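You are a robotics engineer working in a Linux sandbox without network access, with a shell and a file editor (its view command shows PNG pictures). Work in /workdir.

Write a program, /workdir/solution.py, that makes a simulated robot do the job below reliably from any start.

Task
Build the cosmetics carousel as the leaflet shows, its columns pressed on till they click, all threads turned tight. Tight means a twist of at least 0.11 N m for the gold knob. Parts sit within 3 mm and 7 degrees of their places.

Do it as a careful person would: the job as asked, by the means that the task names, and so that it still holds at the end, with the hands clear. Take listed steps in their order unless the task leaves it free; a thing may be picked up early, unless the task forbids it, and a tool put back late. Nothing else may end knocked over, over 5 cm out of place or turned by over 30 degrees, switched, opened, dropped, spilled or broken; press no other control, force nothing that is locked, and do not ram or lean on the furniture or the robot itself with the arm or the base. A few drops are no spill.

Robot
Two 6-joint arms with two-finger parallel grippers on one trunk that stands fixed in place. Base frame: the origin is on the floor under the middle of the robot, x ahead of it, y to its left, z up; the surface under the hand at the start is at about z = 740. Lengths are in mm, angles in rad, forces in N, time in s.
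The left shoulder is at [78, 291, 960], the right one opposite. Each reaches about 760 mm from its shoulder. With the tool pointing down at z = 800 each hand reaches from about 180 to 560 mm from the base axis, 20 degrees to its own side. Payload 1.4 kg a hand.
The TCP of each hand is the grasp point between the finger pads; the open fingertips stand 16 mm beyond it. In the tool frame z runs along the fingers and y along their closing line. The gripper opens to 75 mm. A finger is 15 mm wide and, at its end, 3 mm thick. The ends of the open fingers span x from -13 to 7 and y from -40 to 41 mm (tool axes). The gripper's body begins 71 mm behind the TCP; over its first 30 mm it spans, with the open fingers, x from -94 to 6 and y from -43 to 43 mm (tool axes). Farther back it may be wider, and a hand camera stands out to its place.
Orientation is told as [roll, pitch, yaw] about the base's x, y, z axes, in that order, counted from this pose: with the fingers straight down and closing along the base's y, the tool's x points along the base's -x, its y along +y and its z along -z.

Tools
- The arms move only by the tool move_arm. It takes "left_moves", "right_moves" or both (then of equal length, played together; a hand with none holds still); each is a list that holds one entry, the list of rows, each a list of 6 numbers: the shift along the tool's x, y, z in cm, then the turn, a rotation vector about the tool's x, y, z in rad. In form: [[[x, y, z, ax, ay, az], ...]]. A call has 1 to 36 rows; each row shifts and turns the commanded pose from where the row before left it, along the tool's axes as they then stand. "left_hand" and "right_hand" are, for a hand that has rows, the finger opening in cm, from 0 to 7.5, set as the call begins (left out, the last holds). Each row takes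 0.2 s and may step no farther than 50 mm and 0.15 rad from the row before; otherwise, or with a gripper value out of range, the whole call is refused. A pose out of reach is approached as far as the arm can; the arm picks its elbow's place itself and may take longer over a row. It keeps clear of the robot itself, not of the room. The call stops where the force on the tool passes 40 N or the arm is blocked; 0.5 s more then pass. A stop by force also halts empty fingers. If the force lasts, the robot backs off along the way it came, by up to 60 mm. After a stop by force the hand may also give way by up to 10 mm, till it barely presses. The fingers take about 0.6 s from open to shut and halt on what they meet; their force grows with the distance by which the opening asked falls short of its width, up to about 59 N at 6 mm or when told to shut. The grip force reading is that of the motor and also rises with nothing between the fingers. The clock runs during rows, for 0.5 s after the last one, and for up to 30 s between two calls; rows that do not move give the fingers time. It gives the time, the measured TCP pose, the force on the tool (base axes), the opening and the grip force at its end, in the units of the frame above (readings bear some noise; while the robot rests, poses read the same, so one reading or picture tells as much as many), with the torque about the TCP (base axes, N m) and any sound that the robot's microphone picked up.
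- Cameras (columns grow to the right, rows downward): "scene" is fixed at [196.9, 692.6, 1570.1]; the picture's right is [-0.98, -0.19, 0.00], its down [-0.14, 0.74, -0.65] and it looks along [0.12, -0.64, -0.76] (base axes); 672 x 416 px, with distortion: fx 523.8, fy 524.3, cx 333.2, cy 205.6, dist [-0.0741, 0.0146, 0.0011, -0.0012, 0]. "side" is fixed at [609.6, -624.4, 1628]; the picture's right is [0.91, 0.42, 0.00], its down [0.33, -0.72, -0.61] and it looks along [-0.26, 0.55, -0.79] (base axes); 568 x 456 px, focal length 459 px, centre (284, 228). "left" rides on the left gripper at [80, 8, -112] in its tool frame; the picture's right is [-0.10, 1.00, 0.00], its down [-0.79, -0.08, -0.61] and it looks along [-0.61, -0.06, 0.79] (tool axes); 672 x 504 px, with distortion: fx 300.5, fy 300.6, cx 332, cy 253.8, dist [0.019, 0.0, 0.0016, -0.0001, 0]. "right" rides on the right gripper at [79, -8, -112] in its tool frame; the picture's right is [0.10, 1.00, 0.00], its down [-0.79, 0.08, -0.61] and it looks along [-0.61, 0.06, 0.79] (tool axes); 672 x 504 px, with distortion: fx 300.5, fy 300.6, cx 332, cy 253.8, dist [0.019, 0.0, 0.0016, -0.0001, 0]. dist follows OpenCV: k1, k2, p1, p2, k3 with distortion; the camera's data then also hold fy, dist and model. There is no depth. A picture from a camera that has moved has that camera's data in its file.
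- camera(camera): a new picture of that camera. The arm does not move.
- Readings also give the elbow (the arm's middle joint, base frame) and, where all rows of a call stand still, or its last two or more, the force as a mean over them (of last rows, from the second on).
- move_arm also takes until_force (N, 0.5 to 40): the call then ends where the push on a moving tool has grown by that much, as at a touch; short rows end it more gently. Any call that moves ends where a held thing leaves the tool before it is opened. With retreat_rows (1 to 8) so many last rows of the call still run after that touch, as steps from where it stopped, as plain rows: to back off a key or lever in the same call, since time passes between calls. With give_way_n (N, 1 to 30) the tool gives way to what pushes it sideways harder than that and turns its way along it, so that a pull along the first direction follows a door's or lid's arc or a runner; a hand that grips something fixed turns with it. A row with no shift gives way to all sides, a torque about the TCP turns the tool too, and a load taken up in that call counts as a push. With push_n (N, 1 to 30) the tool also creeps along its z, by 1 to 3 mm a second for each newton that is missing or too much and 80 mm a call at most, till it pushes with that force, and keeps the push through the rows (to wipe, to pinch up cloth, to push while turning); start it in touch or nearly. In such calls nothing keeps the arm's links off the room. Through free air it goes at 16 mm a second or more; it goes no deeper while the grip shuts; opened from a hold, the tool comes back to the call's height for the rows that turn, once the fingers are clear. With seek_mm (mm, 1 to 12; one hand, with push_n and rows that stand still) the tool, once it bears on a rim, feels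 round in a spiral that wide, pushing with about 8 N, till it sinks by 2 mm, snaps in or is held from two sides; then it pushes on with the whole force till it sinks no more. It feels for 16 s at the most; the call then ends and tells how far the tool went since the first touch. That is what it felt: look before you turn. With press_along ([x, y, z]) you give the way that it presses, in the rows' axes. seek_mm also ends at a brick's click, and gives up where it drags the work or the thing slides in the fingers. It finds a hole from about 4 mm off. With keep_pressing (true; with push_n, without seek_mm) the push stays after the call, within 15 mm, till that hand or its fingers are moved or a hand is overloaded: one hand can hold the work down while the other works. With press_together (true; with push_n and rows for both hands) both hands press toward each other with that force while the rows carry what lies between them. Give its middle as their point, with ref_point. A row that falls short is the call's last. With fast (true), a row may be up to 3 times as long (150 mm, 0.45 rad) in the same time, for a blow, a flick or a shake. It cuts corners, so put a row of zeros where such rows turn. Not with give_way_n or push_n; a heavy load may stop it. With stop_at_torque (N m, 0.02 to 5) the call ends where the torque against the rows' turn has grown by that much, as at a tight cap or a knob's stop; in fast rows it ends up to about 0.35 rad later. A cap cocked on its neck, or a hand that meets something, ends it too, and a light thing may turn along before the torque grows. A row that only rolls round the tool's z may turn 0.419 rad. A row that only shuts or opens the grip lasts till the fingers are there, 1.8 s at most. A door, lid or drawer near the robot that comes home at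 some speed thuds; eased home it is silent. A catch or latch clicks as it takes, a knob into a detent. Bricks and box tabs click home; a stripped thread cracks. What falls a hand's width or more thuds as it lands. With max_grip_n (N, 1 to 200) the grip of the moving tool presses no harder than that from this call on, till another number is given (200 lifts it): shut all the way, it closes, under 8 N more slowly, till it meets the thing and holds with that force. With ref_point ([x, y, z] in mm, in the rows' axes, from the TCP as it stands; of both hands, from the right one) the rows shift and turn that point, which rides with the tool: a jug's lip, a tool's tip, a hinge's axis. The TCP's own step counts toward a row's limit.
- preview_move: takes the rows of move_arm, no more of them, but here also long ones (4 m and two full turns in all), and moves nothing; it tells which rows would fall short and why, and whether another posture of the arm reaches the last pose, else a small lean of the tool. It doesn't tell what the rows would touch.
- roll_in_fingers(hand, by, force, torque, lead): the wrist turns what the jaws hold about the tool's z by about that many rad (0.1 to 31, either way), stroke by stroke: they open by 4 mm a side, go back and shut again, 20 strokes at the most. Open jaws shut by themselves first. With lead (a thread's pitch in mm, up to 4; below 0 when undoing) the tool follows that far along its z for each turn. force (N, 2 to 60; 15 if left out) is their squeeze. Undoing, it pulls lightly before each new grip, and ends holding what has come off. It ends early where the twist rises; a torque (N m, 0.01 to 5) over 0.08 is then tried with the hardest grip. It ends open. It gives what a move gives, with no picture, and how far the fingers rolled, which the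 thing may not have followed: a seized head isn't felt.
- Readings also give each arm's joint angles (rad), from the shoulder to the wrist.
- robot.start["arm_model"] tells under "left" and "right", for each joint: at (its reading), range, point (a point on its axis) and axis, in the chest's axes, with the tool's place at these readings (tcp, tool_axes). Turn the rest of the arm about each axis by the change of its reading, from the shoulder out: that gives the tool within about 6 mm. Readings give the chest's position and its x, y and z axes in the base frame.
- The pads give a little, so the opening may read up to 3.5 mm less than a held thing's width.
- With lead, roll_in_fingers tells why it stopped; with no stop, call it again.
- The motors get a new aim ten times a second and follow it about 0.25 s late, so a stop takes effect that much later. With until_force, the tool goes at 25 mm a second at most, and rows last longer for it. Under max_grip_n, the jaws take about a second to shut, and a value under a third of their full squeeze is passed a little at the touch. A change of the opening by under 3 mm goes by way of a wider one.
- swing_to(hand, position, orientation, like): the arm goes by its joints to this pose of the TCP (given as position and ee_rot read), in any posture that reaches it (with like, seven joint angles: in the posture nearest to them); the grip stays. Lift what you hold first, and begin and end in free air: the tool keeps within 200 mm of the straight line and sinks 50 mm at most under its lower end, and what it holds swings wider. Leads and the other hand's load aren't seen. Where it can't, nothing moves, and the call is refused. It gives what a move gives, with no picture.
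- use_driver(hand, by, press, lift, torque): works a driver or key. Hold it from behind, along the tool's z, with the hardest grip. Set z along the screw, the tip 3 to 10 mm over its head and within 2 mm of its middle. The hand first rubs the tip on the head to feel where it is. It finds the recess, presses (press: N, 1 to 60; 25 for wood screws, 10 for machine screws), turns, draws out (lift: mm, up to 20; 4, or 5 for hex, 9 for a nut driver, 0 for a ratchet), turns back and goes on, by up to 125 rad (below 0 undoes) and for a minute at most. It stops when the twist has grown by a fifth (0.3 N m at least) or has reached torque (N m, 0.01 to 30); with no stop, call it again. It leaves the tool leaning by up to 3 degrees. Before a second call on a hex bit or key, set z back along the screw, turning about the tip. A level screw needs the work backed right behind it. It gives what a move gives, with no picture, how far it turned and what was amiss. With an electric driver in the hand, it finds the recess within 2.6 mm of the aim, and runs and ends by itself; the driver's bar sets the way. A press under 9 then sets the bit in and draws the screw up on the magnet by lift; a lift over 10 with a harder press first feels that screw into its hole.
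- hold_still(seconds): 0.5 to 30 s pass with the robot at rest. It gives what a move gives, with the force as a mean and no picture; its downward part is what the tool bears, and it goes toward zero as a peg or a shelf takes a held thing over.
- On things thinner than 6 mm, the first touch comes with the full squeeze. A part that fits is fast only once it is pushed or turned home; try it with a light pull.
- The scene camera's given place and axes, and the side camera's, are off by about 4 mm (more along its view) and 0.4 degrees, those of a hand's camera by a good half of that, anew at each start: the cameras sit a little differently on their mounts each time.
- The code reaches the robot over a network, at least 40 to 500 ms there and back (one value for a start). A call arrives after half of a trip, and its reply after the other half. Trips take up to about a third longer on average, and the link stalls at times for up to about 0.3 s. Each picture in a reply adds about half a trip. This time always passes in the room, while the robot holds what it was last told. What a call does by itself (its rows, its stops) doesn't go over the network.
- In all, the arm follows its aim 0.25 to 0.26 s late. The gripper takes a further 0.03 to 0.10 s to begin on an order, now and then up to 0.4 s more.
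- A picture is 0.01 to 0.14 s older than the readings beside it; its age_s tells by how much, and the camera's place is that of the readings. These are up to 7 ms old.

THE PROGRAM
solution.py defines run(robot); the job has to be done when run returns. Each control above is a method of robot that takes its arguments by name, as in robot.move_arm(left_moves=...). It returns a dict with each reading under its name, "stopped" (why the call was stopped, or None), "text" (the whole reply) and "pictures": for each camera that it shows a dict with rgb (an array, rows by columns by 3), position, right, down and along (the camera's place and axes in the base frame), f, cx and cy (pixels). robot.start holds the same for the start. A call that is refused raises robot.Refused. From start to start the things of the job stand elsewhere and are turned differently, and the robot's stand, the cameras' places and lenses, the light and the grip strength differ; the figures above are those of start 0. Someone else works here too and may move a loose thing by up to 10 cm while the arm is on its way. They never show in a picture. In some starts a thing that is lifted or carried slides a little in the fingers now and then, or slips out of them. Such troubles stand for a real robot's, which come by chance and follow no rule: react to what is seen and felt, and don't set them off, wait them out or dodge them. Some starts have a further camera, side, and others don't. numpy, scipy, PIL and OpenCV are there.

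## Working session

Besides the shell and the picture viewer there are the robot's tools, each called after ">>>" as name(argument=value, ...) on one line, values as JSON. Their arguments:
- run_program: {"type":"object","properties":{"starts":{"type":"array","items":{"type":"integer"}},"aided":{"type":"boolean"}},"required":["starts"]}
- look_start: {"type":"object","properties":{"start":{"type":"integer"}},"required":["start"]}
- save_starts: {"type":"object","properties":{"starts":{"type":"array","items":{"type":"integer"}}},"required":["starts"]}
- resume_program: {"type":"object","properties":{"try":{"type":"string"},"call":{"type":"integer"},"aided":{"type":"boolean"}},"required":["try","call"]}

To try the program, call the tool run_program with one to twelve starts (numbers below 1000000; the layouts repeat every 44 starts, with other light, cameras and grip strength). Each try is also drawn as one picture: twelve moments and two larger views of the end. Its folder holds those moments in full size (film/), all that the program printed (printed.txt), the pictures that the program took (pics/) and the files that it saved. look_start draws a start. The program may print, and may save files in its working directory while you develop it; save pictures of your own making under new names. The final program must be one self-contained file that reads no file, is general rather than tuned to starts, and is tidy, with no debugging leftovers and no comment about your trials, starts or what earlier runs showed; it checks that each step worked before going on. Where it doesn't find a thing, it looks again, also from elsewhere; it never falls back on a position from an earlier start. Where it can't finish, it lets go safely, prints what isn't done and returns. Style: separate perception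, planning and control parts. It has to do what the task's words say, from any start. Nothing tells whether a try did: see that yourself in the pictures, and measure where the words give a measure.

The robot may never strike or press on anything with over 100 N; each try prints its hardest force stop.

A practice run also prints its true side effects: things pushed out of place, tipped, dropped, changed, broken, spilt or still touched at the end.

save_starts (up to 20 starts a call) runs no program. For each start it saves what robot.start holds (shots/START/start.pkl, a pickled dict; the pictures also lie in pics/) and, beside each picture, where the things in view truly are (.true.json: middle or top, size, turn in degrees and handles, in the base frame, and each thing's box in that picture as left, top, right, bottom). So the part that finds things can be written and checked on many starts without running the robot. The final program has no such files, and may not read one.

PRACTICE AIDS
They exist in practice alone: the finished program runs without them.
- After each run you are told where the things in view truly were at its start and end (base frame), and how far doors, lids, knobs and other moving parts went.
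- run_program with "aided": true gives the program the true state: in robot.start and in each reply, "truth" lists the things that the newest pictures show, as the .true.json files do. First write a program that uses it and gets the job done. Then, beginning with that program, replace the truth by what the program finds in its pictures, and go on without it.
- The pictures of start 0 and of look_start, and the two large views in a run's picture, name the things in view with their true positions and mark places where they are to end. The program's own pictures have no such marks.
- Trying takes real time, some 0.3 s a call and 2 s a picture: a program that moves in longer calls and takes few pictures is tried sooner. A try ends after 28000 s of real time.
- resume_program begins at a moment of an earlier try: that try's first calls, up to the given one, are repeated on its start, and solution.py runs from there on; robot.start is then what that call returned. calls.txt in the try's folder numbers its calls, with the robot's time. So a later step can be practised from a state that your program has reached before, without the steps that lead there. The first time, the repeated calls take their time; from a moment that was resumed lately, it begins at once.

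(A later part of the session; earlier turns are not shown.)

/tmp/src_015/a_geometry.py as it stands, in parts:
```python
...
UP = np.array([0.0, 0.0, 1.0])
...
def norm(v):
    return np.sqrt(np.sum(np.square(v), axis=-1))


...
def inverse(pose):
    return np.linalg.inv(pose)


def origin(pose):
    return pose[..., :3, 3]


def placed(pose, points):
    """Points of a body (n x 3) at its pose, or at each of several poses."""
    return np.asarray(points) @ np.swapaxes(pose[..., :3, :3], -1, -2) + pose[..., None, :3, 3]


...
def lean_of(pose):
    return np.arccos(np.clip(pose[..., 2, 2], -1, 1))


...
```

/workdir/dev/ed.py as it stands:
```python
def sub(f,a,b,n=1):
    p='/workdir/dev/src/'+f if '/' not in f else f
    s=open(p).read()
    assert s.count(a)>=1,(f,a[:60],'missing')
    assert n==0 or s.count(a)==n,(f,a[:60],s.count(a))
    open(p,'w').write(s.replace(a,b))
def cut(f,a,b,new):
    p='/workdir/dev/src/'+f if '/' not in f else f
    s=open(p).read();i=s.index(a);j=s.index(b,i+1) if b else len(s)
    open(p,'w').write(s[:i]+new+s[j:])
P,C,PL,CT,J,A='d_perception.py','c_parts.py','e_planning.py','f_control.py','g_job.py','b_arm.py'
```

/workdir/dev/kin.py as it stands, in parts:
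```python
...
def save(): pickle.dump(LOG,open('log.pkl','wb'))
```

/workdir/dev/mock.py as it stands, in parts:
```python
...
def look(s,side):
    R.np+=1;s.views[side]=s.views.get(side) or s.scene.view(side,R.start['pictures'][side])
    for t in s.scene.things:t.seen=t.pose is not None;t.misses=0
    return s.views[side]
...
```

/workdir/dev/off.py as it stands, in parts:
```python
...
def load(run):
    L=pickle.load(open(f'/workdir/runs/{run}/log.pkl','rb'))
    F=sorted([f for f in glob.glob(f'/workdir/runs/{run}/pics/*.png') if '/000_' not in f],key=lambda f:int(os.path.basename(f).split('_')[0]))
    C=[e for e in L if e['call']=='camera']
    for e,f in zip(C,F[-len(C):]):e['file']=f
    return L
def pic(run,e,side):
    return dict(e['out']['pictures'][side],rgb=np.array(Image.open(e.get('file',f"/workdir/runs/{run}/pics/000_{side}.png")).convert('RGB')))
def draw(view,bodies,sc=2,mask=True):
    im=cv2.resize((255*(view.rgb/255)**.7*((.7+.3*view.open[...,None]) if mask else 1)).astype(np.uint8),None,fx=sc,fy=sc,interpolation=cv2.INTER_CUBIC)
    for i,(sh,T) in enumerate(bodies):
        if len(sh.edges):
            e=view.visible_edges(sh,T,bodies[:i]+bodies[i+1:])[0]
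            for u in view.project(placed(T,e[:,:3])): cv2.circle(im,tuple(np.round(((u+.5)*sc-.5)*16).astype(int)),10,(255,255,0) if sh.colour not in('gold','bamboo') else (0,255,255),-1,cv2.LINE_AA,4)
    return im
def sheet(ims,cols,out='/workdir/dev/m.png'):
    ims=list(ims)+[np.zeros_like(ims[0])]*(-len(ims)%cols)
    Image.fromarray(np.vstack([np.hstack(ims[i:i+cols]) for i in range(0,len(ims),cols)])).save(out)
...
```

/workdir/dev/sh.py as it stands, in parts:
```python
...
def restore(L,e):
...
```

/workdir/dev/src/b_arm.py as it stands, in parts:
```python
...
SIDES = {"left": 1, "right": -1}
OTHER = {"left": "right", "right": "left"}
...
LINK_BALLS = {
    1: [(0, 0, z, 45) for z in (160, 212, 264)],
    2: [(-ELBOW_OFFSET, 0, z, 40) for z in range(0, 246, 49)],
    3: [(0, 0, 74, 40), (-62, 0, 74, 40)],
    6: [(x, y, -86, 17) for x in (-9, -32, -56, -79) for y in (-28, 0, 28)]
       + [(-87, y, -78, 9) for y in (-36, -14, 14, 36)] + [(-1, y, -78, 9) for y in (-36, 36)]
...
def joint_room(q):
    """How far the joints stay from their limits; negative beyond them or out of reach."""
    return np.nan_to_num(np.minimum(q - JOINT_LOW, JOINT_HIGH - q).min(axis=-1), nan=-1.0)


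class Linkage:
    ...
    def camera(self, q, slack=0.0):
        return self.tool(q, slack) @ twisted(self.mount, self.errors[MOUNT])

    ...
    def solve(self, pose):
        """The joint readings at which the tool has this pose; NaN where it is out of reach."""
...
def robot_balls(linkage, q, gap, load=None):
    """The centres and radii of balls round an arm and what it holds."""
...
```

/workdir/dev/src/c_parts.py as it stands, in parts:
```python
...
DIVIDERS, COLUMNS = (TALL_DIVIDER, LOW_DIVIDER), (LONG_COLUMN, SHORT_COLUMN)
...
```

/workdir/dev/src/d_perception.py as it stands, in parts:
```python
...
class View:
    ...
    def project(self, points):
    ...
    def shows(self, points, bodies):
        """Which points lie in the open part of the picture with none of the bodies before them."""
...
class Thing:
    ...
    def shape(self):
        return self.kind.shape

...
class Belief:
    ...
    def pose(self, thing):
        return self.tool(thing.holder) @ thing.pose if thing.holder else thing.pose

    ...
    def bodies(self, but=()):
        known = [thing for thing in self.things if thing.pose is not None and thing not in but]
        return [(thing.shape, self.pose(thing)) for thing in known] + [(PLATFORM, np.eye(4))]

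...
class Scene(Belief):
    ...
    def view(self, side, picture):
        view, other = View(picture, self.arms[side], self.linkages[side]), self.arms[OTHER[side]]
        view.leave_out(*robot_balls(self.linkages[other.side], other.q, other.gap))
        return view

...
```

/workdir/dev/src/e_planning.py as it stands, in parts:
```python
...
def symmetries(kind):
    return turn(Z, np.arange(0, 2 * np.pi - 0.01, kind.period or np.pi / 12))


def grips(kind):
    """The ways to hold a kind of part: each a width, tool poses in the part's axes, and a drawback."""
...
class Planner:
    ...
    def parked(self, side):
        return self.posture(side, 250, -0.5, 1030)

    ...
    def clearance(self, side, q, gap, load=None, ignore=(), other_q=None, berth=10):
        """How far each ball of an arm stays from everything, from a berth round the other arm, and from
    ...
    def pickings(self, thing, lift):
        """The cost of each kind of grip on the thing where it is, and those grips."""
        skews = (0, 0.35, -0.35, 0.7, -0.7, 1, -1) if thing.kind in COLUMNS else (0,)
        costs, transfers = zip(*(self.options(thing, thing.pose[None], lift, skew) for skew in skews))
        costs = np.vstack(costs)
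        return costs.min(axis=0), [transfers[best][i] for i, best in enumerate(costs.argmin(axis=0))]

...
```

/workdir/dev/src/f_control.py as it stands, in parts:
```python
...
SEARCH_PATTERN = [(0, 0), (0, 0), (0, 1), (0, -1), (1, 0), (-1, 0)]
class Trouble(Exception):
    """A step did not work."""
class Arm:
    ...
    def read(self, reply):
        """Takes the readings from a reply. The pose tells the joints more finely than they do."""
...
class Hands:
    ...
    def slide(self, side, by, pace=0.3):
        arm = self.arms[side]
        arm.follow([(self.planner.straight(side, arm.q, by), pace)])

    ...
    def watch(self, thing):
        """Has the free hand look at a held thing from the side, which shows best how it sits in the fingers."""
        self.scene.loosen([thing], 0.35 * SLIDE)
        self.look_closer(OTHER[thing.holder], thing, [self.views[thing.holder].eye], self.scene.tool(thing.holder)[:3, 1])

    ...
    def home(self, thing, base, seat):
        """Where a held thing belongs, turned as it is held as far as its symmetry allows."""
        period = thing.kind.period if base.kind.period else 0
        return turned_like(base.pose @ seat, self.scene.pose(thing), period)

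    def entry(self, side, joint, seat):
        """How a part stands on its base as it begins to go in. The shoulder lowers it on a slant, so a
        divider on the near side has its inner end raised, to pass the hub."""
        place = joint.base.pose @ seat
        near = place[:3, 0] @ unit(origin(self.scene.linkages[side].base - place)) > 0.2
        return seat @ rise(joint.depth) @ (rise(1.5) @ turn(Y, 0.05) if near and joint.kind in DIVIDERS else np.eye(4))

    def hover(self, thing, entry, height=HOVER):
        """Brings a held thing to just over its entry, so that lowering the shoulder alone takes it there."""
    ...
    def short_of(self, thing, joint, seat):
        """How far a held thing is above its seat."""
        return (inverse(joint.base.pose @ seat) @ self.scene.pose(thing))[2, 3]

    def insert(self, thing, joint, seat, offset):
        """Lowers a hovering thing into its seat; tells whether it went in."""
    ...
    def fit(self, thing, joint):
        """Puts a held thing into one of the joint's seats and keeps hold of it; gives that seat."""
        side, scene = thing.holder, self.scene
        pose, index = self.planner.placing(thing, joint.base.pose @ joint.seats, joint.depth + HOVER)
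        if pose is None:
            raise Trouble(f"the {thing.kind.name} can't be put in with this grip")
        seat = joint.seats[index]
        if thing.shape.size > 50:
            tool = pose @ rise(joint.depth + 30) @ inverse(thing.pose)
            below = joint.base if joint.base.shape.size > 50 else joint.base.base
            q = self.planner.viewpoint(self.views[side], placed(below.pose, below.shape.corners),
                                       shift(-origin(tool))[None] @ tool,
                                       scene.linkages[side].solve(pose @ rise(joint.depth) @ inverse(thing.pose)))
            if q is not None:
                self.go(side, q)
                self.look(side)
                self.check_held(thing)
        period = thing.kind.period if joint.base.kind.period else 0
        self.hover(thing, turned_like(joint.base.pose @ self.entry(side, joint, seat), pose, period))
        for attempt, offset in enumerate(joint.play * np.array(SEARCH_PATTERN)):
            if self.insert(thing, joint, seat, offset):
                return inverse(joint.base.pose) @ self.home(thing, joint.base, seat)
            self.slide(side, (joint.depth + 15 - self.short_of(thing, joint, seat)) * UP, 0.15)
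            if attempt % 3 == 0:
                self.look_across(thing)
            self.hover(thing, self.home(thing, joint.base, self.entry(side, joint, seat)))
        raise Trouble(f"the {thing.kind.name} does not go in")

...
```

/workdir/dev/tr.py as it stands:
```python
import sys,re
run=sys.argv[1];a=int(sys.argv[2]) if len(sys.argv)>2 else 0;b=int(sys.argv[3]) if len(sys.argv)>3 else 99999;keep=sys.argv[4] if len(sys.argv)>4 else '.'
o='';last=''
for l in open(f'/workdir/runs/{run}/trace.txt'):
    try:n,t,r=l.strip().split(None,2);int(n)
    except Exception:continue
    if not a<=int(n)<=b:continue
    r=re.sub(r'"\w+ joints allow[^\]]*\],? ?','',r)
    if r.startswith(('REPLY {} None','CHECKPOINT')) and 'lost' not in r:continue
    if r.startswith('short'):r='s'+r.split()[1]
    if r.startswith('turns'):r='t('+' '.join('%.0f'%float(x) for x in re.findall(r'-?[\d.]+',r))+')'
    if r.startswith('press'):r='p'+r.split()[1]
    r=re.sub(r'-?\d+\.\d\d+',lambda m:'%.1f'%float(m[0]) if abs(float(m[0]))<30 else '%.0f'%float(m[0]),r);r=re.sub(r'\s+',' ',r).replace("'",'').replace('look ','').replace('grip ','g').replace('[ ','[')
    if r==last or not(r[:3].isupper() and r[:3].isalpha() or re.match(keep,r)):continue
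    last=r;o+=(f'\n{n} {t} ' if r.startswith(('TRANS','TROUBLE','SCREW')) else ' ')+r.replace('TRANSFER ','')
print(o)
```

```bash
cd /workdir; python dev/tr.py 016_start4439 | tail -n 24 | cut -c1-600; ls runs/016_start4439
```

```text
266 581s mt2 [519. -104. 858.] r 14 tilt 22 r mt2:78/91 t(-1 -6 1 2) g(0, 200) 13.0 SPIN -48 g(27.0,) 26.7 r mt2:80/92
279 606s ld11 [392. -220. 751.] r 4 tilt 15 r mt2!:0/0 t(2 -4 1 1) g(0, 200) 3.1 r mt2!:0/0 ld11*:75/46 r mt2:82/52 ld11*:95/47 t(4 10 -2 -0) t(4 0 2 -0) r mt2:84/53 ld11*:76/46 t(3 -2 0 2) t(2 -1 6 3) r mt2:86/53 ld11*:83/46 t(3 -1 1 7) r mt2:88/56 ld11*:89/46 t(19 6 1 -6) t(19 -0 -4 -4) r mt2:86/57 ld11*:84/46 t(19 -0 1 -6) r mt2:88/57 ld11*:93/46 t(21 3 0 7) t(20 3 1 2) s0.1 p4 g(17.1,) 17.0 r mt2:81/61 OK [-0.1 0.3 0.5 1.0 0.0 0.2]
322 682s ld10 [393. -253. 751.] r 4 tilt 29 r mt2!:94/2 t(-0 -10 1 1) g(0, 200) 3.2 r mt2!:44/1 ld10*:78/51 r mt2:77/59 ld10*:75/31 t(5 2 -13 -11) t(5 5 -5 -4) r mt2:80/59 ld10*:75/31 t(4 4 -1 -6) t(3 -2 -1 1) r mt2:80/58 ld10*:85/31 t(4 -0 -1 0) s0.0 p4 g(17.2,) 17.0 r mt2:80/71 OK [-0.1 0.1 -0.2 0.5 -0.2 -0.0]
349 735s sc18 [704. -300. 750.] r 22 tilt 48 via r mt2!:0/0 t(2 -4 4 -1) g(0, 200) 21.2 r mt2!:0/0 sc18*:67/55 p2 g(35.2,) 34.8 r mt2!:0/0
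364 777s sc18 [526. -336. 759.] r 22 tilt 15 r mt2!:0/0 t(2 4 7 6) g(0, 200) 21.4 r mt2!:0/0 sc18*:86/71 r mt2:76/61 sc18*:83/62 t(10 9 -3 -4) t(10 1 -3 -1) r mt2:77/63 sc18*:85/60 t(9 4 -2 -3) t(8 3 1 -6) s1.6 REPLY {heard: snap} None p8 g(35.4,) 35.9 r mt2:90/80 OK [0.3 -0.1 -0. -0.1 2.6 0.3]
388 830s st14 [403. 233. 747.] r 14 tilt 45 r sc18!:0/0 t(-2 0 -4 -3) g(0, 200) 12.7 r st14*:75/90 sc18!:0/0 r st14*:63/91 sc18:72/89 r st14*:75/92 sc18:67/30 t(3 4 -2 -13) r st14*:76/90 sc18:68/33 t(7 2 13 2) t(6 2 0 2) s1.2 p8 g(26.7,) 26.8 r sc18!:0/0 OK [0.5 -0.0 0.2 2.3 0.6 0.6]
414 890s TROUBLE no hand can bring the short column to its place r st14:66/100 r st14:76/83 SEARCH sc17 (array([698., -148., 763.]), np.float64(1.8))
420 907s st14 [522. -101. 917.] r 14 tilt 45 r st14!:24/96
423 913s TROUBLE the small tray is not where it was r st14!:25/100 r st14!:16/100 REPLY {heard: thud} None r st14!:6/27 r st14!:5/31 SEARCH st14 None r st14!:15/28 SEARCH st14 None r st14!:0/0 SEARCH st14 None l st14!:27/13 SEARCH st14 None r st14!:28/76 SEARCH st14 None l st14!:33/86 SEARCH st14 (array([488., 2., 759.]), np.float64(0.1))
458 1013s sc17 [699. -147. 763.] r 22 tilt 45 skew1 via r st14!:0/0 sc17!:31/100
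461 1019s TROUBLE the short column is not where it was
461 1019s st14 [488. 2. 759.] r 14 tilt 35 r st14!:23/90 sc17!:0/0 sc18:57/40
464 1028s TROUBLE the small tray is not where it was l st14!:40/91 sc17!:0/0 sc18:80/98 l sc17!:25/100 sc18!:0/0 SEARCH st14 (array([488., 1., 757.]), np.float64(0.1))
472 1048s st14 [488. 1. 757.] l 14 tilt 48 l st14!:29/88 sc17!:0/0 sc18!:0/0
475 1056s TROUBLE the small tray is not where it was l st14!:35/92 sc17!:0/0 sc18:78/98 l sc17!:26/100 sc18!:0/0 SEARCH st14 (array([486., 1., 757.]), np.float64(0.1))
481 1070s st14 [486. 1. 757.] l 14 tilt 50 l st14!:35/93 sc17!:48/100 sc18!:49/31
484 1077s TROUBLE the small tray is not where it was l st14!:41/74 sc17!:0/0 sc18:77/98 l sc17!:27/100 sc18!:0/0 SEARCH st14 (array([489., 1., 762.]), np.float64(0.2))
492 1100s st14 [489. 1. 762.] r 14 tilt 30 r st14!:32/90 sc17!:61/41 sc18:75/61
495 1107s TROUBLE the small tray is not where it was l st14!:39/93 sc17!:0/0 sc18:81/98 l sc17!:27/100 sc18!:0/0 SEARCH st14 (array([489., 0., 756.]), np.float64(0.2))
503 1128s st14 [489. 0. 756.] l 14 tilt 53 l st14!:40/92 sc17!:38/100 sc18!:0/0
506 1136s TROUBLE the small tray is not where it was l st14!:49/87 sc17!:0/0 sc18:79/98 l sc17!:31/100 sc18!:0/0 SEARCH st14 (array([489., 1., 762.]), np.float64(0.2))
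512 1150s st14 [489. 1. 762.] l 14 tilt 52 l st14!:30/94 sc17!:0/0 sc18:66/36
515 1158s TROUBLE the small tray is not where it was
515 1158s TROUBLE the small tray is not in its place
calls.txt
ck117.pkl
ck141.pkl
ck161.pkl
ck187.pkl
ck215.pkl
ck243.pkl
ck266.pkl
ck30.pkl
ck322.pkl
ck349.pkl
ck388.pkl
ck414.pkl
ck46.pkl
ck70.pkl
ck96.pkl
film
film.png
log.pkl
pics
printed.txt
solution.py
trace.txt
```

```bash
cd /workdir; python dev/sh.py 016_start4439 388 414 420 423 426 429 432 461 464; grep -n "^41[0-9] \|^42[0-9] \|^43[0-3] " runs/016_start4439/trace.txt | cut -c1-160; sed -n 415,436p runs/016_start4439/calls.txt | cut -c1-200
```

```text
278:410 885s   press 8 [-0.8 -1.   7.5]
279:412 887s   grip (26.7,) 26.8
280:414 890s   look r sc18!:0/0
281:414 890s OK [ 0.48 -0.03  0.24  2.28  0.6   0.59]
282:414 890s CHECKPOINT st14
283:414 890s TROUBLE no hand can bring the short column to its place
284:417 898s   look r st14:66/100
285:420 907s   look r st14:76/83
286:420 907s SEARCH sc17 (array([ 698., -148.,  763.]), np.float64(1.8))
287:420 907s TRANSFER st14 [ 522. -101.  917.] r 14 tilt 45  
288:423 913s   look r st14!:24/96
289:423 913s TROUBLE the small tray is not where it was
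290:426 920s   look r st14!:25/100
291:429 926s   look r st14!:16/100
292:431 933s   REPLY {'heard': 'thud'} None
293:432 933s   look r st14!:6/27
415 895.4 s swing_to
416 898.4 s move_arm
417 898.7 s camera
418 900.4 s swing_to
419 907.2 s move_arm
420 907.5 s camera
421 911.2 s swing_to
422 913.4 s move_arm
423 913.8 s camera
424 915.4 s swing_to
425 920.4 s move_arm
426 920.7 s camera
427 922.4 s swing_to
428 926.2 s move_arm
429 926.5 s camera
430 928.1 s swing_to
431 933.2 s move_arm
432 933.5 s camera
433 935.0 s swing_to
434 942.0 s move_arm
435 942.4 s camera
436 944.6 s swing_to
```

View /workdir/dev/m.png

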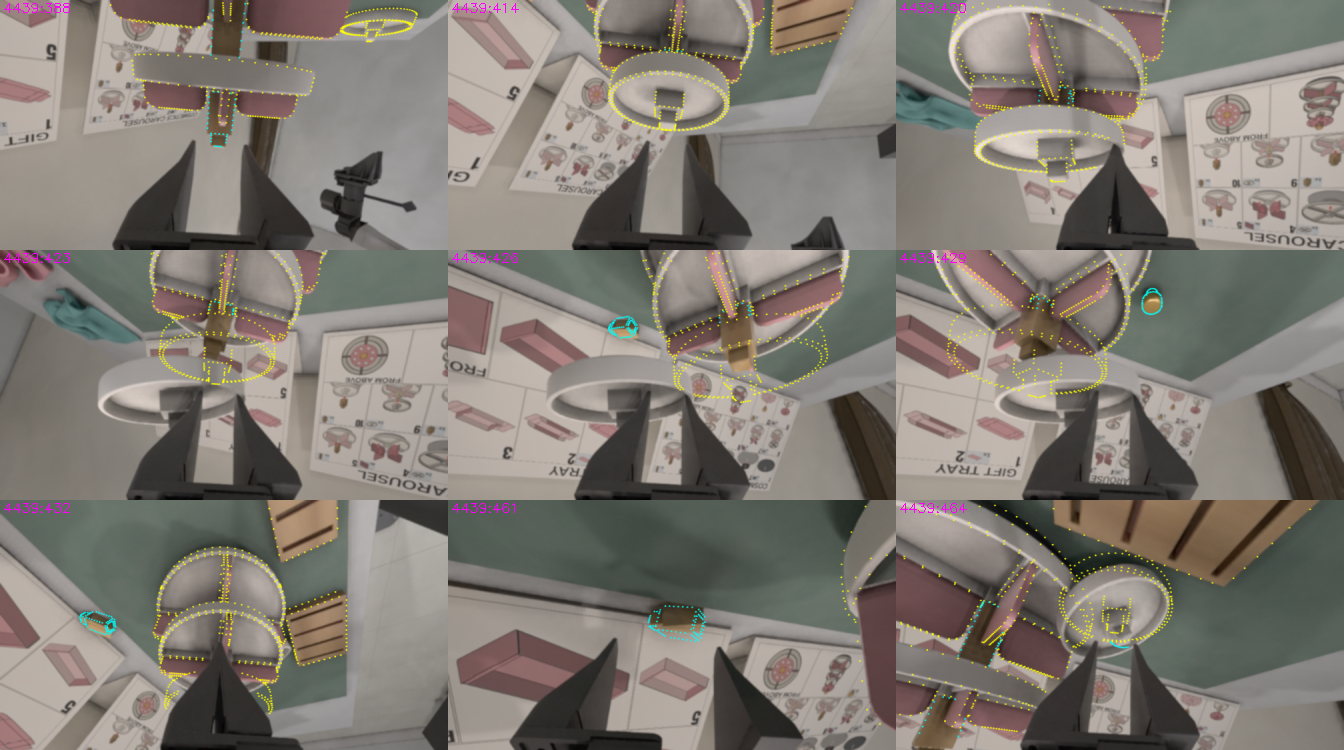

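```bash
cd /workdir; python - <<'E'
exec(open('/workdir/dev/ed.py').read())
cut(CT,"        for attempt, offset in enumerate(joint.play * np.array(SEARCH_PATTERN)):","        raise Trouble(f\"the {thing.kind.name} does not go in\")",
'''        if thing.kind in DIVIDERS:
            self.watch(thing)
        for offset in joint.play * np.array(SEARCH_PATTERN):
            if self.insert(thing, joint, seat, offset):
                return inverse(joint.base.pose) @ self.home(thing, joint.base, seat)
            self.slide(side, (joint.depth + 15 - self.short_of(thing, joint, seat)) * UP, 0.15)
            self.watch(thing)
            self.hover(thing, self.home(thing, joint.base, self.entry(side, joint, seat)))
            self.look(OTHER[side])
''')
E
(python dev/mock.py 39 11 16 > /tmp/m1.txt 2>&1 &  python dev/mock.py 22 38 > /tmp/m2.txt 2>&1; wait); cut -c1-330 /tmp/m1.txt | awk '!s[$0]++' | head -40;  cut -c1-330 /tmp/m2.txt | awk '!s[$0]++' | head -30; cat dev/src/b_arm.py | sed -n 85,125p
```

```text
   pick l [ 711. -135.  750.] ................................................
   pick r [ 711. -135.  750.] ................................................
   place l [ 519. -104.  875.] .............................l+++++.............
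   place r [ 519. -104.  875.] ..........................b++++++++.............
   place l [ 519. -104.  929.] ..............................+++++.............
   place r [ 519. -104.  929.] ...........................b+++++++.............
Trying again: no hand can bring the short column to its place.
Not done: the short column is not in its place.
39 51 cpu 745 s 280 81 grR22 ltL37 tdR8 tdR23 tdR8 tdL30 lcR15 mtR23 ldR15 ldR30 @mtR23 ldR15 ldR30 scR47> scR15 stL45
   pick l [678.   5. 765.] ......[O34][O33][O32][O32][O32].....................................
   pick r [678.   5. 765.] ......[O6][O31][O6][O31][O31].....................................
   place l [ 462. -133.  991.] ..............................+++++.............
   place r [ 462. -133.  991.] ..............+++++++bb...b++++++++.............
Trying again: no hand can bring the gold knob to its place.
Not done: the gold knob is not in its place.
11 58 cpu 800 s 292 88 grR8 ltL38 tdR0 tdR0 tdR15 tdR0 lcR30 mtR23 ldR15 ldR15 ldR0 ldR0 scR22 stR23 scR15 bpR23
   pick l [ 629. -268.  766.] ................................................
   pick r [ 629. -268.  766.] [O50][O50][O33][O33][O49][O49][O33][O33][O32]...............................[O23][O23][O26][O34][O50][O50][O50][O50]
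   place l [ 429. -117.  991.] ..............bb.............++++++.............
   place r [ 429. -117.  991.] ..............b+++++++b...b++++++++.............
16 63 cpu 815 s 302 89 grR8 ltL30 tdR0 tdR0 tdR8 tdR8 lcR7 mtR15 ldR15 ldR7 ldR7 ldR7 scR0 stR23 scR25> scL37 bpR15
   pick l [650.  88. 748.] ..............[O32][O32][O32][O32][O32]
   pick r [650.  88. 748.] ..................[O32]
   place l [ 580. -157.  772.] ..................+
   place r [ 580. -157.  772.] +++++++++b.++++++++
Trying again: no hand can bring the large tray to its place.
Not done: the large tray is not in its place.
22 30 cpu 158 s 55 19 grR22 scR45>
   pick l [715. -34. 766.] .....[O10][O32][O32]........................................
   pick r [715. -34. 766.] ...[O9][O9][O29][O29][O31][O31]..................................[O23][O23][O31][O32].
   place l [575. -17. 991.] ..............................l++++.............
   place r [575. -17. 991.] ................b.............+++++.............
Trying again: no hand can bring the gold knob to its place.
Not done: the gold knob is not in its place.
38 60 cpu 927 s 328 99 grR30 ltL37 tdR23 tdR45 tdL45 tdR53 lcL45 mtR37 ldR30 ldR45 @mtL45 ldR30 ldR45 scR37 stR45 scR44> scR45> scL30 bpR45
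    def jacobian(self, q, point):
        """The twist of the tool about a point for a turn of each joint."""
        columns = []
        for frame, axis in zip(self.frames(q), (Z, Y, Y, Y, X, Z)):
            columns.append(np.r_[np.cross(frame[:3, axis], point - origin(frame)), frame[:3, axis]])
        return np.transpose(columns)

    def solve(self, pose):
        """The joint readings at which the tool has this pose; NaN where it is out of reach."""
        wrist = inverse(self.base) @ pose @ shift(-self.hand)
        x, y, z = np.moveaxis(origin(wrist), -1, 0)
        azimuth = np.arctan2(y, x)
        m = turn(Z, -azimuth) @ wrist
        pitch = np.arctan2(m[..., 0, 2], m[..., 2, 2]) % (2 * np.pi)
        out, up = np.hypot(x, y) - 20 - self.wrist * np.sin(pitch), z - self.wrist * np.cos(pitch)
        fore = np.hypot(ELBOW_OFFSET, self.fore)
        cosine = (out ** 2 + up ** 2 - self.upper ** 2 - fore ** 2) / (2 * self.upper * fore)
        fold = np.arccos(np.where(np.abs(cosine) <= 1, cosine, np.nan))
        shoulder = np.arctan2(out, up) - np.arctan2(fore * np.sin(fold), self.upper + fore * cosine)
        elbow = fold + np.arctan2(ELBOW_OFFSET, self.fore)
        q = np.stack([azimuth, shoulder, elbow, pitch - shoulder - elbow,
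                      -np.arcsin(np.clip(m[..., 1, 2], -1, 1)),
                      np.arctan2(m[..., 1, 0], m[..., 1, 1])], axis=-1)
        return q - self.bend(q - self.bend(q))


def robot_balls(linkage, q, gap, load=None):
    """The centres and radii of balls round an arm and what it holds."""
    x, z, radius = FINGER_BALLS.T
    hand = [np.c_[x, side * (gap / 2 + radius), z, radius] for side in (1, -1)]
    if load:
        points = placed(load.pose, np.r_[load.shape.corners, load.shape.inside][::2])
        hand.append(np.c_[points, np.full(len(points), 0.15 * load.shape.size)])
    balls = [(link, np.array(b, float)) for link, b in [*LINK_BALLS.items(), (6, np.vstack(hand))]]
    frames = linkage.frames(q)
    return (np.concatenate([placed(frames[link], b[:, :3]) for link, b in balls], axis=-2),
            np.concatenate([b[:, 3] for _, b in balls]))
```

```bash
cd /workdir; sed -n 1,52p dev/src/b_arm.py; python - <<'E'
from PIL import Image
import numpy as np,glob
ims=[]
for s in (22,39,38,11):
    f=glob.glob(f'/workdir/runs/016_start44{s}/pics/000_scene.png') or glob.glob(f'/workdir/shots/{s}/pics/*scene.png')
    ims.append(np.array(Image.open(f[0]).convert('RGB').crop((20,20,420,260)).resize((640,384),Image.BICUBIC)))
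Image.fromarray(np.vstack([np.hstack(ims[:2]),np.hstack(ims[2:])])).save('/workdir/dev/m.png')
E
```

```text
# ======================================================================================
# The arms' model
# ======================================================================================

SIDES = {"left": 1, "right": -1}
OTHER = {"left": "right", "right": "left"}
JOINT_LOW = np.array([-2.0, -1.2, 0.34, -1.535, -1.535, -2.059])
JOINT_HIGH = np.array([2.0, 2.05, 2.9, 1.535, 1.535, 2.059])
ELBOW_OFFSET = 60.0
PAD = np.array([-0.5, 0, 9.5])  # the point between the fingertips that takes hold, in the tool's axes
MID_PAD = np.array([-2, 0, 5])  # the same for a thing that may roll between the fingers
STIFFNESS = np.array([80.0, 80.0, 80.0, 10.0, 10.0, 10.0])  # N m per rad

# The ways in which a real arm differs from its readings, and how large these tend to be.
BASE, ZERO, LINK, TOOL, SAG, PLAY, MOUNT, DRIFT = (
    slice(a, b) for a, b in itertools.pairwise([0, 6, 12, 15, 18, 24, 30, 36, 42]))
ERROR_MEAN = np.r_[0, 0, 0, 0, -0.014, 0, np.zeros(12), np.array([0, 0.8, 0.7, 6, 5.5, 0]) / 1e3,
                   np.array([1.2, 0.8, 0.8, 1.3, 1.2, 0.8]) / 1e3, np.zeros(12)]
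ERROR_SPREAD = np.r_[11, 4, 4, 0.004, 0.007, 0, np.array([10, 10, 14, 40, 25, 50]) / 1e3,
                     1.2, 1.2, 1.2, 2, 2, 3, np.array([0, 0.4, 0.4, 2, 3, 0]) / 1e3,
                     np.full(6, 0.8e-3), 2, 2, 3, np.full(3, 0.005),
                     np.array([1, 0.8, 0.8, 1.5, 1.5, 1.5]) / 1e3]

# Balls that enclose the robot: (x, z, radius) along a finger, and (x, y, z, radius) on each link.
FINGER_BALLS = np.array([(4.5, 13.8, 3), (-5.5, 13.8, 3), (4, 7, 3), (-11, 7, 3), (3.5, -2, 3.5), (-7, -2, 3.5),
                         (-17, -2, 3.5), (2, -16, 4.5), (-13, -16, 4.5), (-27, -16, 4.5), (-2, -38, 8),
                         (-21, -38, 8), (-39, -38, 8), (-5, -60, 12), (-30, -60, 12), (-54, -60, 12)])
LINK_BALLS = {
    1: [(0, 0, z, 45) for z in (160, 212, 264)],
    2: [(-ELBOW_OFFSET, 0, z, 40) for z in range(0, 246, 49)],
    3: [(0, 0, 74, 40), (-62, 0, 74, 40)],
    6: [(x, y, -86, 17) for x in (-9, -32, -56, -79) for y in (-28, 0, 28)]
       + [(-87, y, -78, 9) for y in (-36, -14, 14, 36)] + [(-1, y, -78, 9) for y in (-36, 36)]
       + [(-44, 0, -122, 36), (50, 0, -120, 12), (85, 8, -119, 21), (85, -8, -119, 21)],
}


def gravity_load(q):
    """The torque that the arm's own weight puts on each joint, in N m."""
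    fore = q[..., 1] + q[..., 2]
    pitch = fore + q[..., 3]
    load = np.zeros(np.shape(q))
    load[..., 4] = 0.65 * np.cos(pitch) * np.sin(q[..., 4])
    load[..., 3] = (1.06 + 0.65 * np.cos(q[..., 4])) * np.sin(pitch)
    load[..., 2] = load[..., 3] + 5.04 * np.sin(fore) - 1.23 * np.cos(fore)
    load[..., 1] = load[..., 2] + 8.54 * np.sin(q[..., 1])
    return load


def joint_room(q):
    """How far the joints stay from their limits; negative beyond them or out of reach."""
    return np.nan_to_num(np.minimum(q - JOINT_LOW, JOINT_HIGH - q).min(axis=-1), nan=-1.0)
```

View /workdir/dev/m.png

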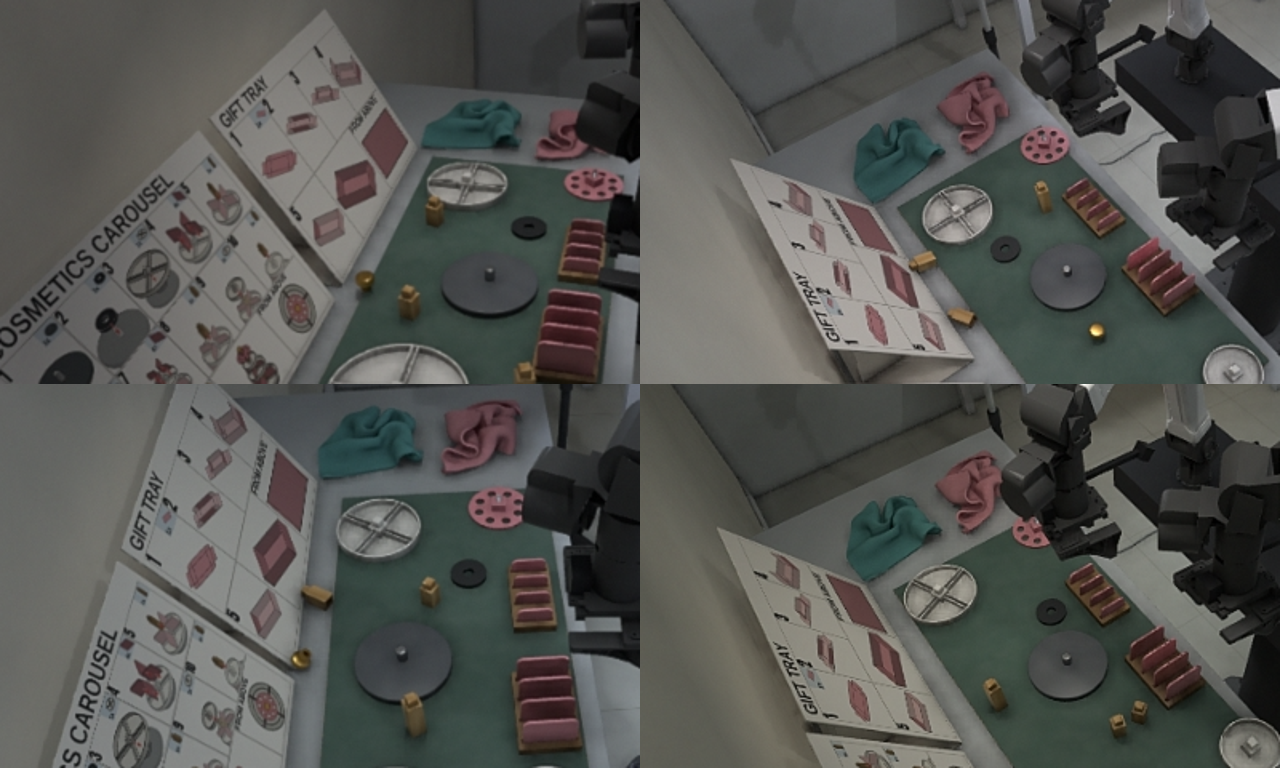

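```bash
cd /workdir; cat > /tmp/a.py <<'E'
import sys;sys.argv=['x']
exec(open('/workdir/dev/sh.py').read())
L=load('016_start4422');e=[e for e in L if 'state' in e][3];job=restore(L,e);sc=job.scene;pl=job.planner
print(sc.mat[0].boxes,sc.mat[1])
for t in sc.things:
    if not t.base:print(t.kind.name,None if t.pose is None else origin(sc.pose(t)).round())
t=sc.things[1];w,poses,_=grips(t.kind)[0]
print([len(v) for v in LINK_BALLS.values()])
for side in SIDES:
  T=(t.pose@(symmetries(t.kind)@poses[:,None])).reshape(-1,4,4);q=sc.linkages[side].solve(T);ok=joint_room(q)>.04
  for qq,tt in zip(q[ok],T[ok]):
    r=pl.clearance(side,qq,27,None,[t],pl.parked(OTHER[side]));c,ra=robot_balls(sc.linkages[side],qq,27)
    print(side,qq,np.degrees(np.pi-lean_of(tt)).round(),r.argmin(),r.min().round(1),c[r.argmin()].round())
E
python /tmp/a.py; python dev/tr.py 016_start4422 | head -8 | cut -c1-400
```

```text
[array([[  0.,   0., 374.],
       [178., 361., 374.]])] [[   1.    0.    0.  582.]
 [   0.    1.    0. -153.]
 [   0.    0.    1.    0.]
 [   0.    0.    0.    1.]]
foot [ 580. -157.  748.]
large tray [650.  88. 748.]
medium tray [ 670. -412.  748.]
brush plate [ 452. -469.  748.]
rack of the tall dividers [450. -42. 748.]
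rack of the low dividers [ 450. -252.  748.]
small tray [459. 188. 748.]
long column [493.  72. 748.]
short column [ 700. -303.  748.]
short column [679. -75. 748.]
gold knob [ 756. -117.  748.]
[3, 6, 2, 22]
left [-0.38  1.24  0.71  0.59 -0.24 -0.33] 38.0 32 -13.6 [504.  81. 829.]
left [-0.4   1.1   1.06  0.26 -0.29 -0.31] 45.0 32 -23.5 [499.  81. 809.]
left [-0.41  1.04  1.28 -0.03 -0.33 -0.28] 53.0 32 -25.3 [496.  81. 789.]
left [-0.43  1.01  1.44 -0.3  -0.37 -0.25] 60.0 32 -25.2 [496.  81. 769.]
left [-0.44  1.02  1.56 -0.56 -0.41 -0.2 ] 68.0 32 -21.9 [499.  81. 749.]
right [ 0.72  1.4   0.71 -0.05  0.64  0.39] 68.0 32 -21.9 [499.  81. 749.]
 CHECKPOINT survey lost:
30 71s gr15 [545. -312. 748.] r 58 tilt 22 r f0:70/78 t(0 -6 -6 -2) g(0, 200) 56.9 r f0:81/76 gr15*:83/78 r f0:77/49 gr15*:80/78 t(12 1 6 2) t(12 1 -1 2) s0.2 p4 g(74.9,) 74.7 r f0:84/93 OK [-0.0 0.3 -0.1 -0.1 -0.2 0.1 ]
48 135s sc18 [679. -75. 748.] r 22 tilt 45 skew0.3 via r f0:99/40 t(3 -7 1 -2) g(0, 200) 21.2 r f0!:98/18 sc18*:61/83 p2 g(34.9,) 35.1 r f0:77/71
65 175s TROUBLE no hand can bring the large tray to its place l f0:76/63 l f0:73/97
73 200s TROUBLE no hand can bring the large tray to its place l f0:73/64 l f0:72/97
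79 218s TROUBLE no hand can bring the large tray to its place l f0:79/64 l f0:71/97
85 236s TROUBLE no hand can bring the large tray to its place l f0:73/64 l f0:75/97
91 254s TROUBLE no hand can bring the large tray to its place l f0:75/64 l f0:70/97
```

```bash
cd /workdir; cat > dev/zoom.py <<'E'
# zoom.py RUN thing_index [max] : crops of the nearest logged views of a thing
import sys;A=sys.argv[1:];sys.argv=['x']
exec(open('/workdir/dev/sh.py').read())
run=A[0];L=load(run);k=int(A[1]);o=[]
for e in L:
    if 'state' in e and (len(A)<4 or int(A[3])<=e['n']<=int(A[4])):
        sc=restore(L,e).scene;t=sc.things[k]
        if t.pose is None:continue
        c=placed(sc.pose(t),[t.shape.centre]);cam=sc.linkages[e['side']].camera(e['q']);l=placed(inverse(cam),c)[0]
        if l[2]>0 and abs(l[0]/l[2])<1 and -.78<l[1]/l[2]<.3:o.append((norm(l),e))
ims=[]
for d,e in sorted(o,key=lambda x:x[0]):
    sc=restore(L,e).scene;t=sc.things[k];v=sc.view(e['side'],pic(run,e,e['side']));P=sc.pose(t)
    if v.shows(placed(P,t.shape.inside),sc.bodies(but=[t])).mean()<.4:continue
    u=v.project(placed(P,[t.shape.centre]))[0];h=1.6*t.shape.size*300/d
    for b in([],[(t.shape,P)]):
        im=draw(v,b,5,False);im=cv2.resize(cv2.getRectSubPix(im,(int(10*h),int(10*h)),tuple(5*u)),(220,220),interpolation=cv2.INTER_AREA);cv2.putText(im,str(e['n']),(3,12),0,.45,(255,0,255));ims.append(im)
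    if len(ims)>=2*int(A[2]):break
sheet(ims,6)
E
python dev/zoom.py 016_start4439 17 9
cat > /tmp/a.py <<'E'
import sys;sys.argv=['x']
exec(open('/workdir/dev/sh.py').read())
L=load('016_start4439');e=[e for e in L if 'state' in e][3];job=restore(L,e);sc=job.scene;pl=job.planner
print(sc.mat[0].boxes[0][1],origin(sc.mat[1]))
for t in sc.things[17:19]:
  print(t.pose);c,tr=pl.pickings(t,25);print(np.sort(c)[:5],tr[c.argmin()].width,tr[c.argmin()].skew)
E
python /tmp/a.py; grep -h -A12 '"short bamboo' shots/39/pics/*scene.true.json | tr -d ' \n' | cut -c1-400
```

```text
[179.53 360.73 374.  ] [ 522.16 -100.82    0.  ]
[[   0.03    0.85    0.52  710.98]
 [   0.      0.52   -0.85 -134.55]
 [  -1.      0.03    0.02  750.09]
 [   0.      0.      0.      1.  ]]
[inf inf inf inf inf] 22 0
[[   0.3    -0.      0.95  704.65]
 [  -0.01    1.      0.01 -300.44]
 [  -0.95   -0.01    0.3   749.83]
 [   0.      0.      0.      1.  ]]
[5.41 6.4  6.63  inf  inf] 22 -0.35
{"time_s":0.0,"things":[{"name":"carouselfoot","centre":[517.0,-104.0,766.0],"size":[144.0,144.0,36.0],"yaw":-89.0,"tilt":0,"foot_top_z":[748.0,784.0],"box":[250,158,306,202]},{"name":"glidering","centre":[580.0,-230.0,752.0],"size":[58.0,58.0,8.0],"yaw":-46.0,"tilt":0,"foot_top_z":[748.0,756.0],"box":[236,143,257,161]},{"name":"largeroundtray","centre":[602.0,237.0,764.0],"size":[180.0,180.0,33.0
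```

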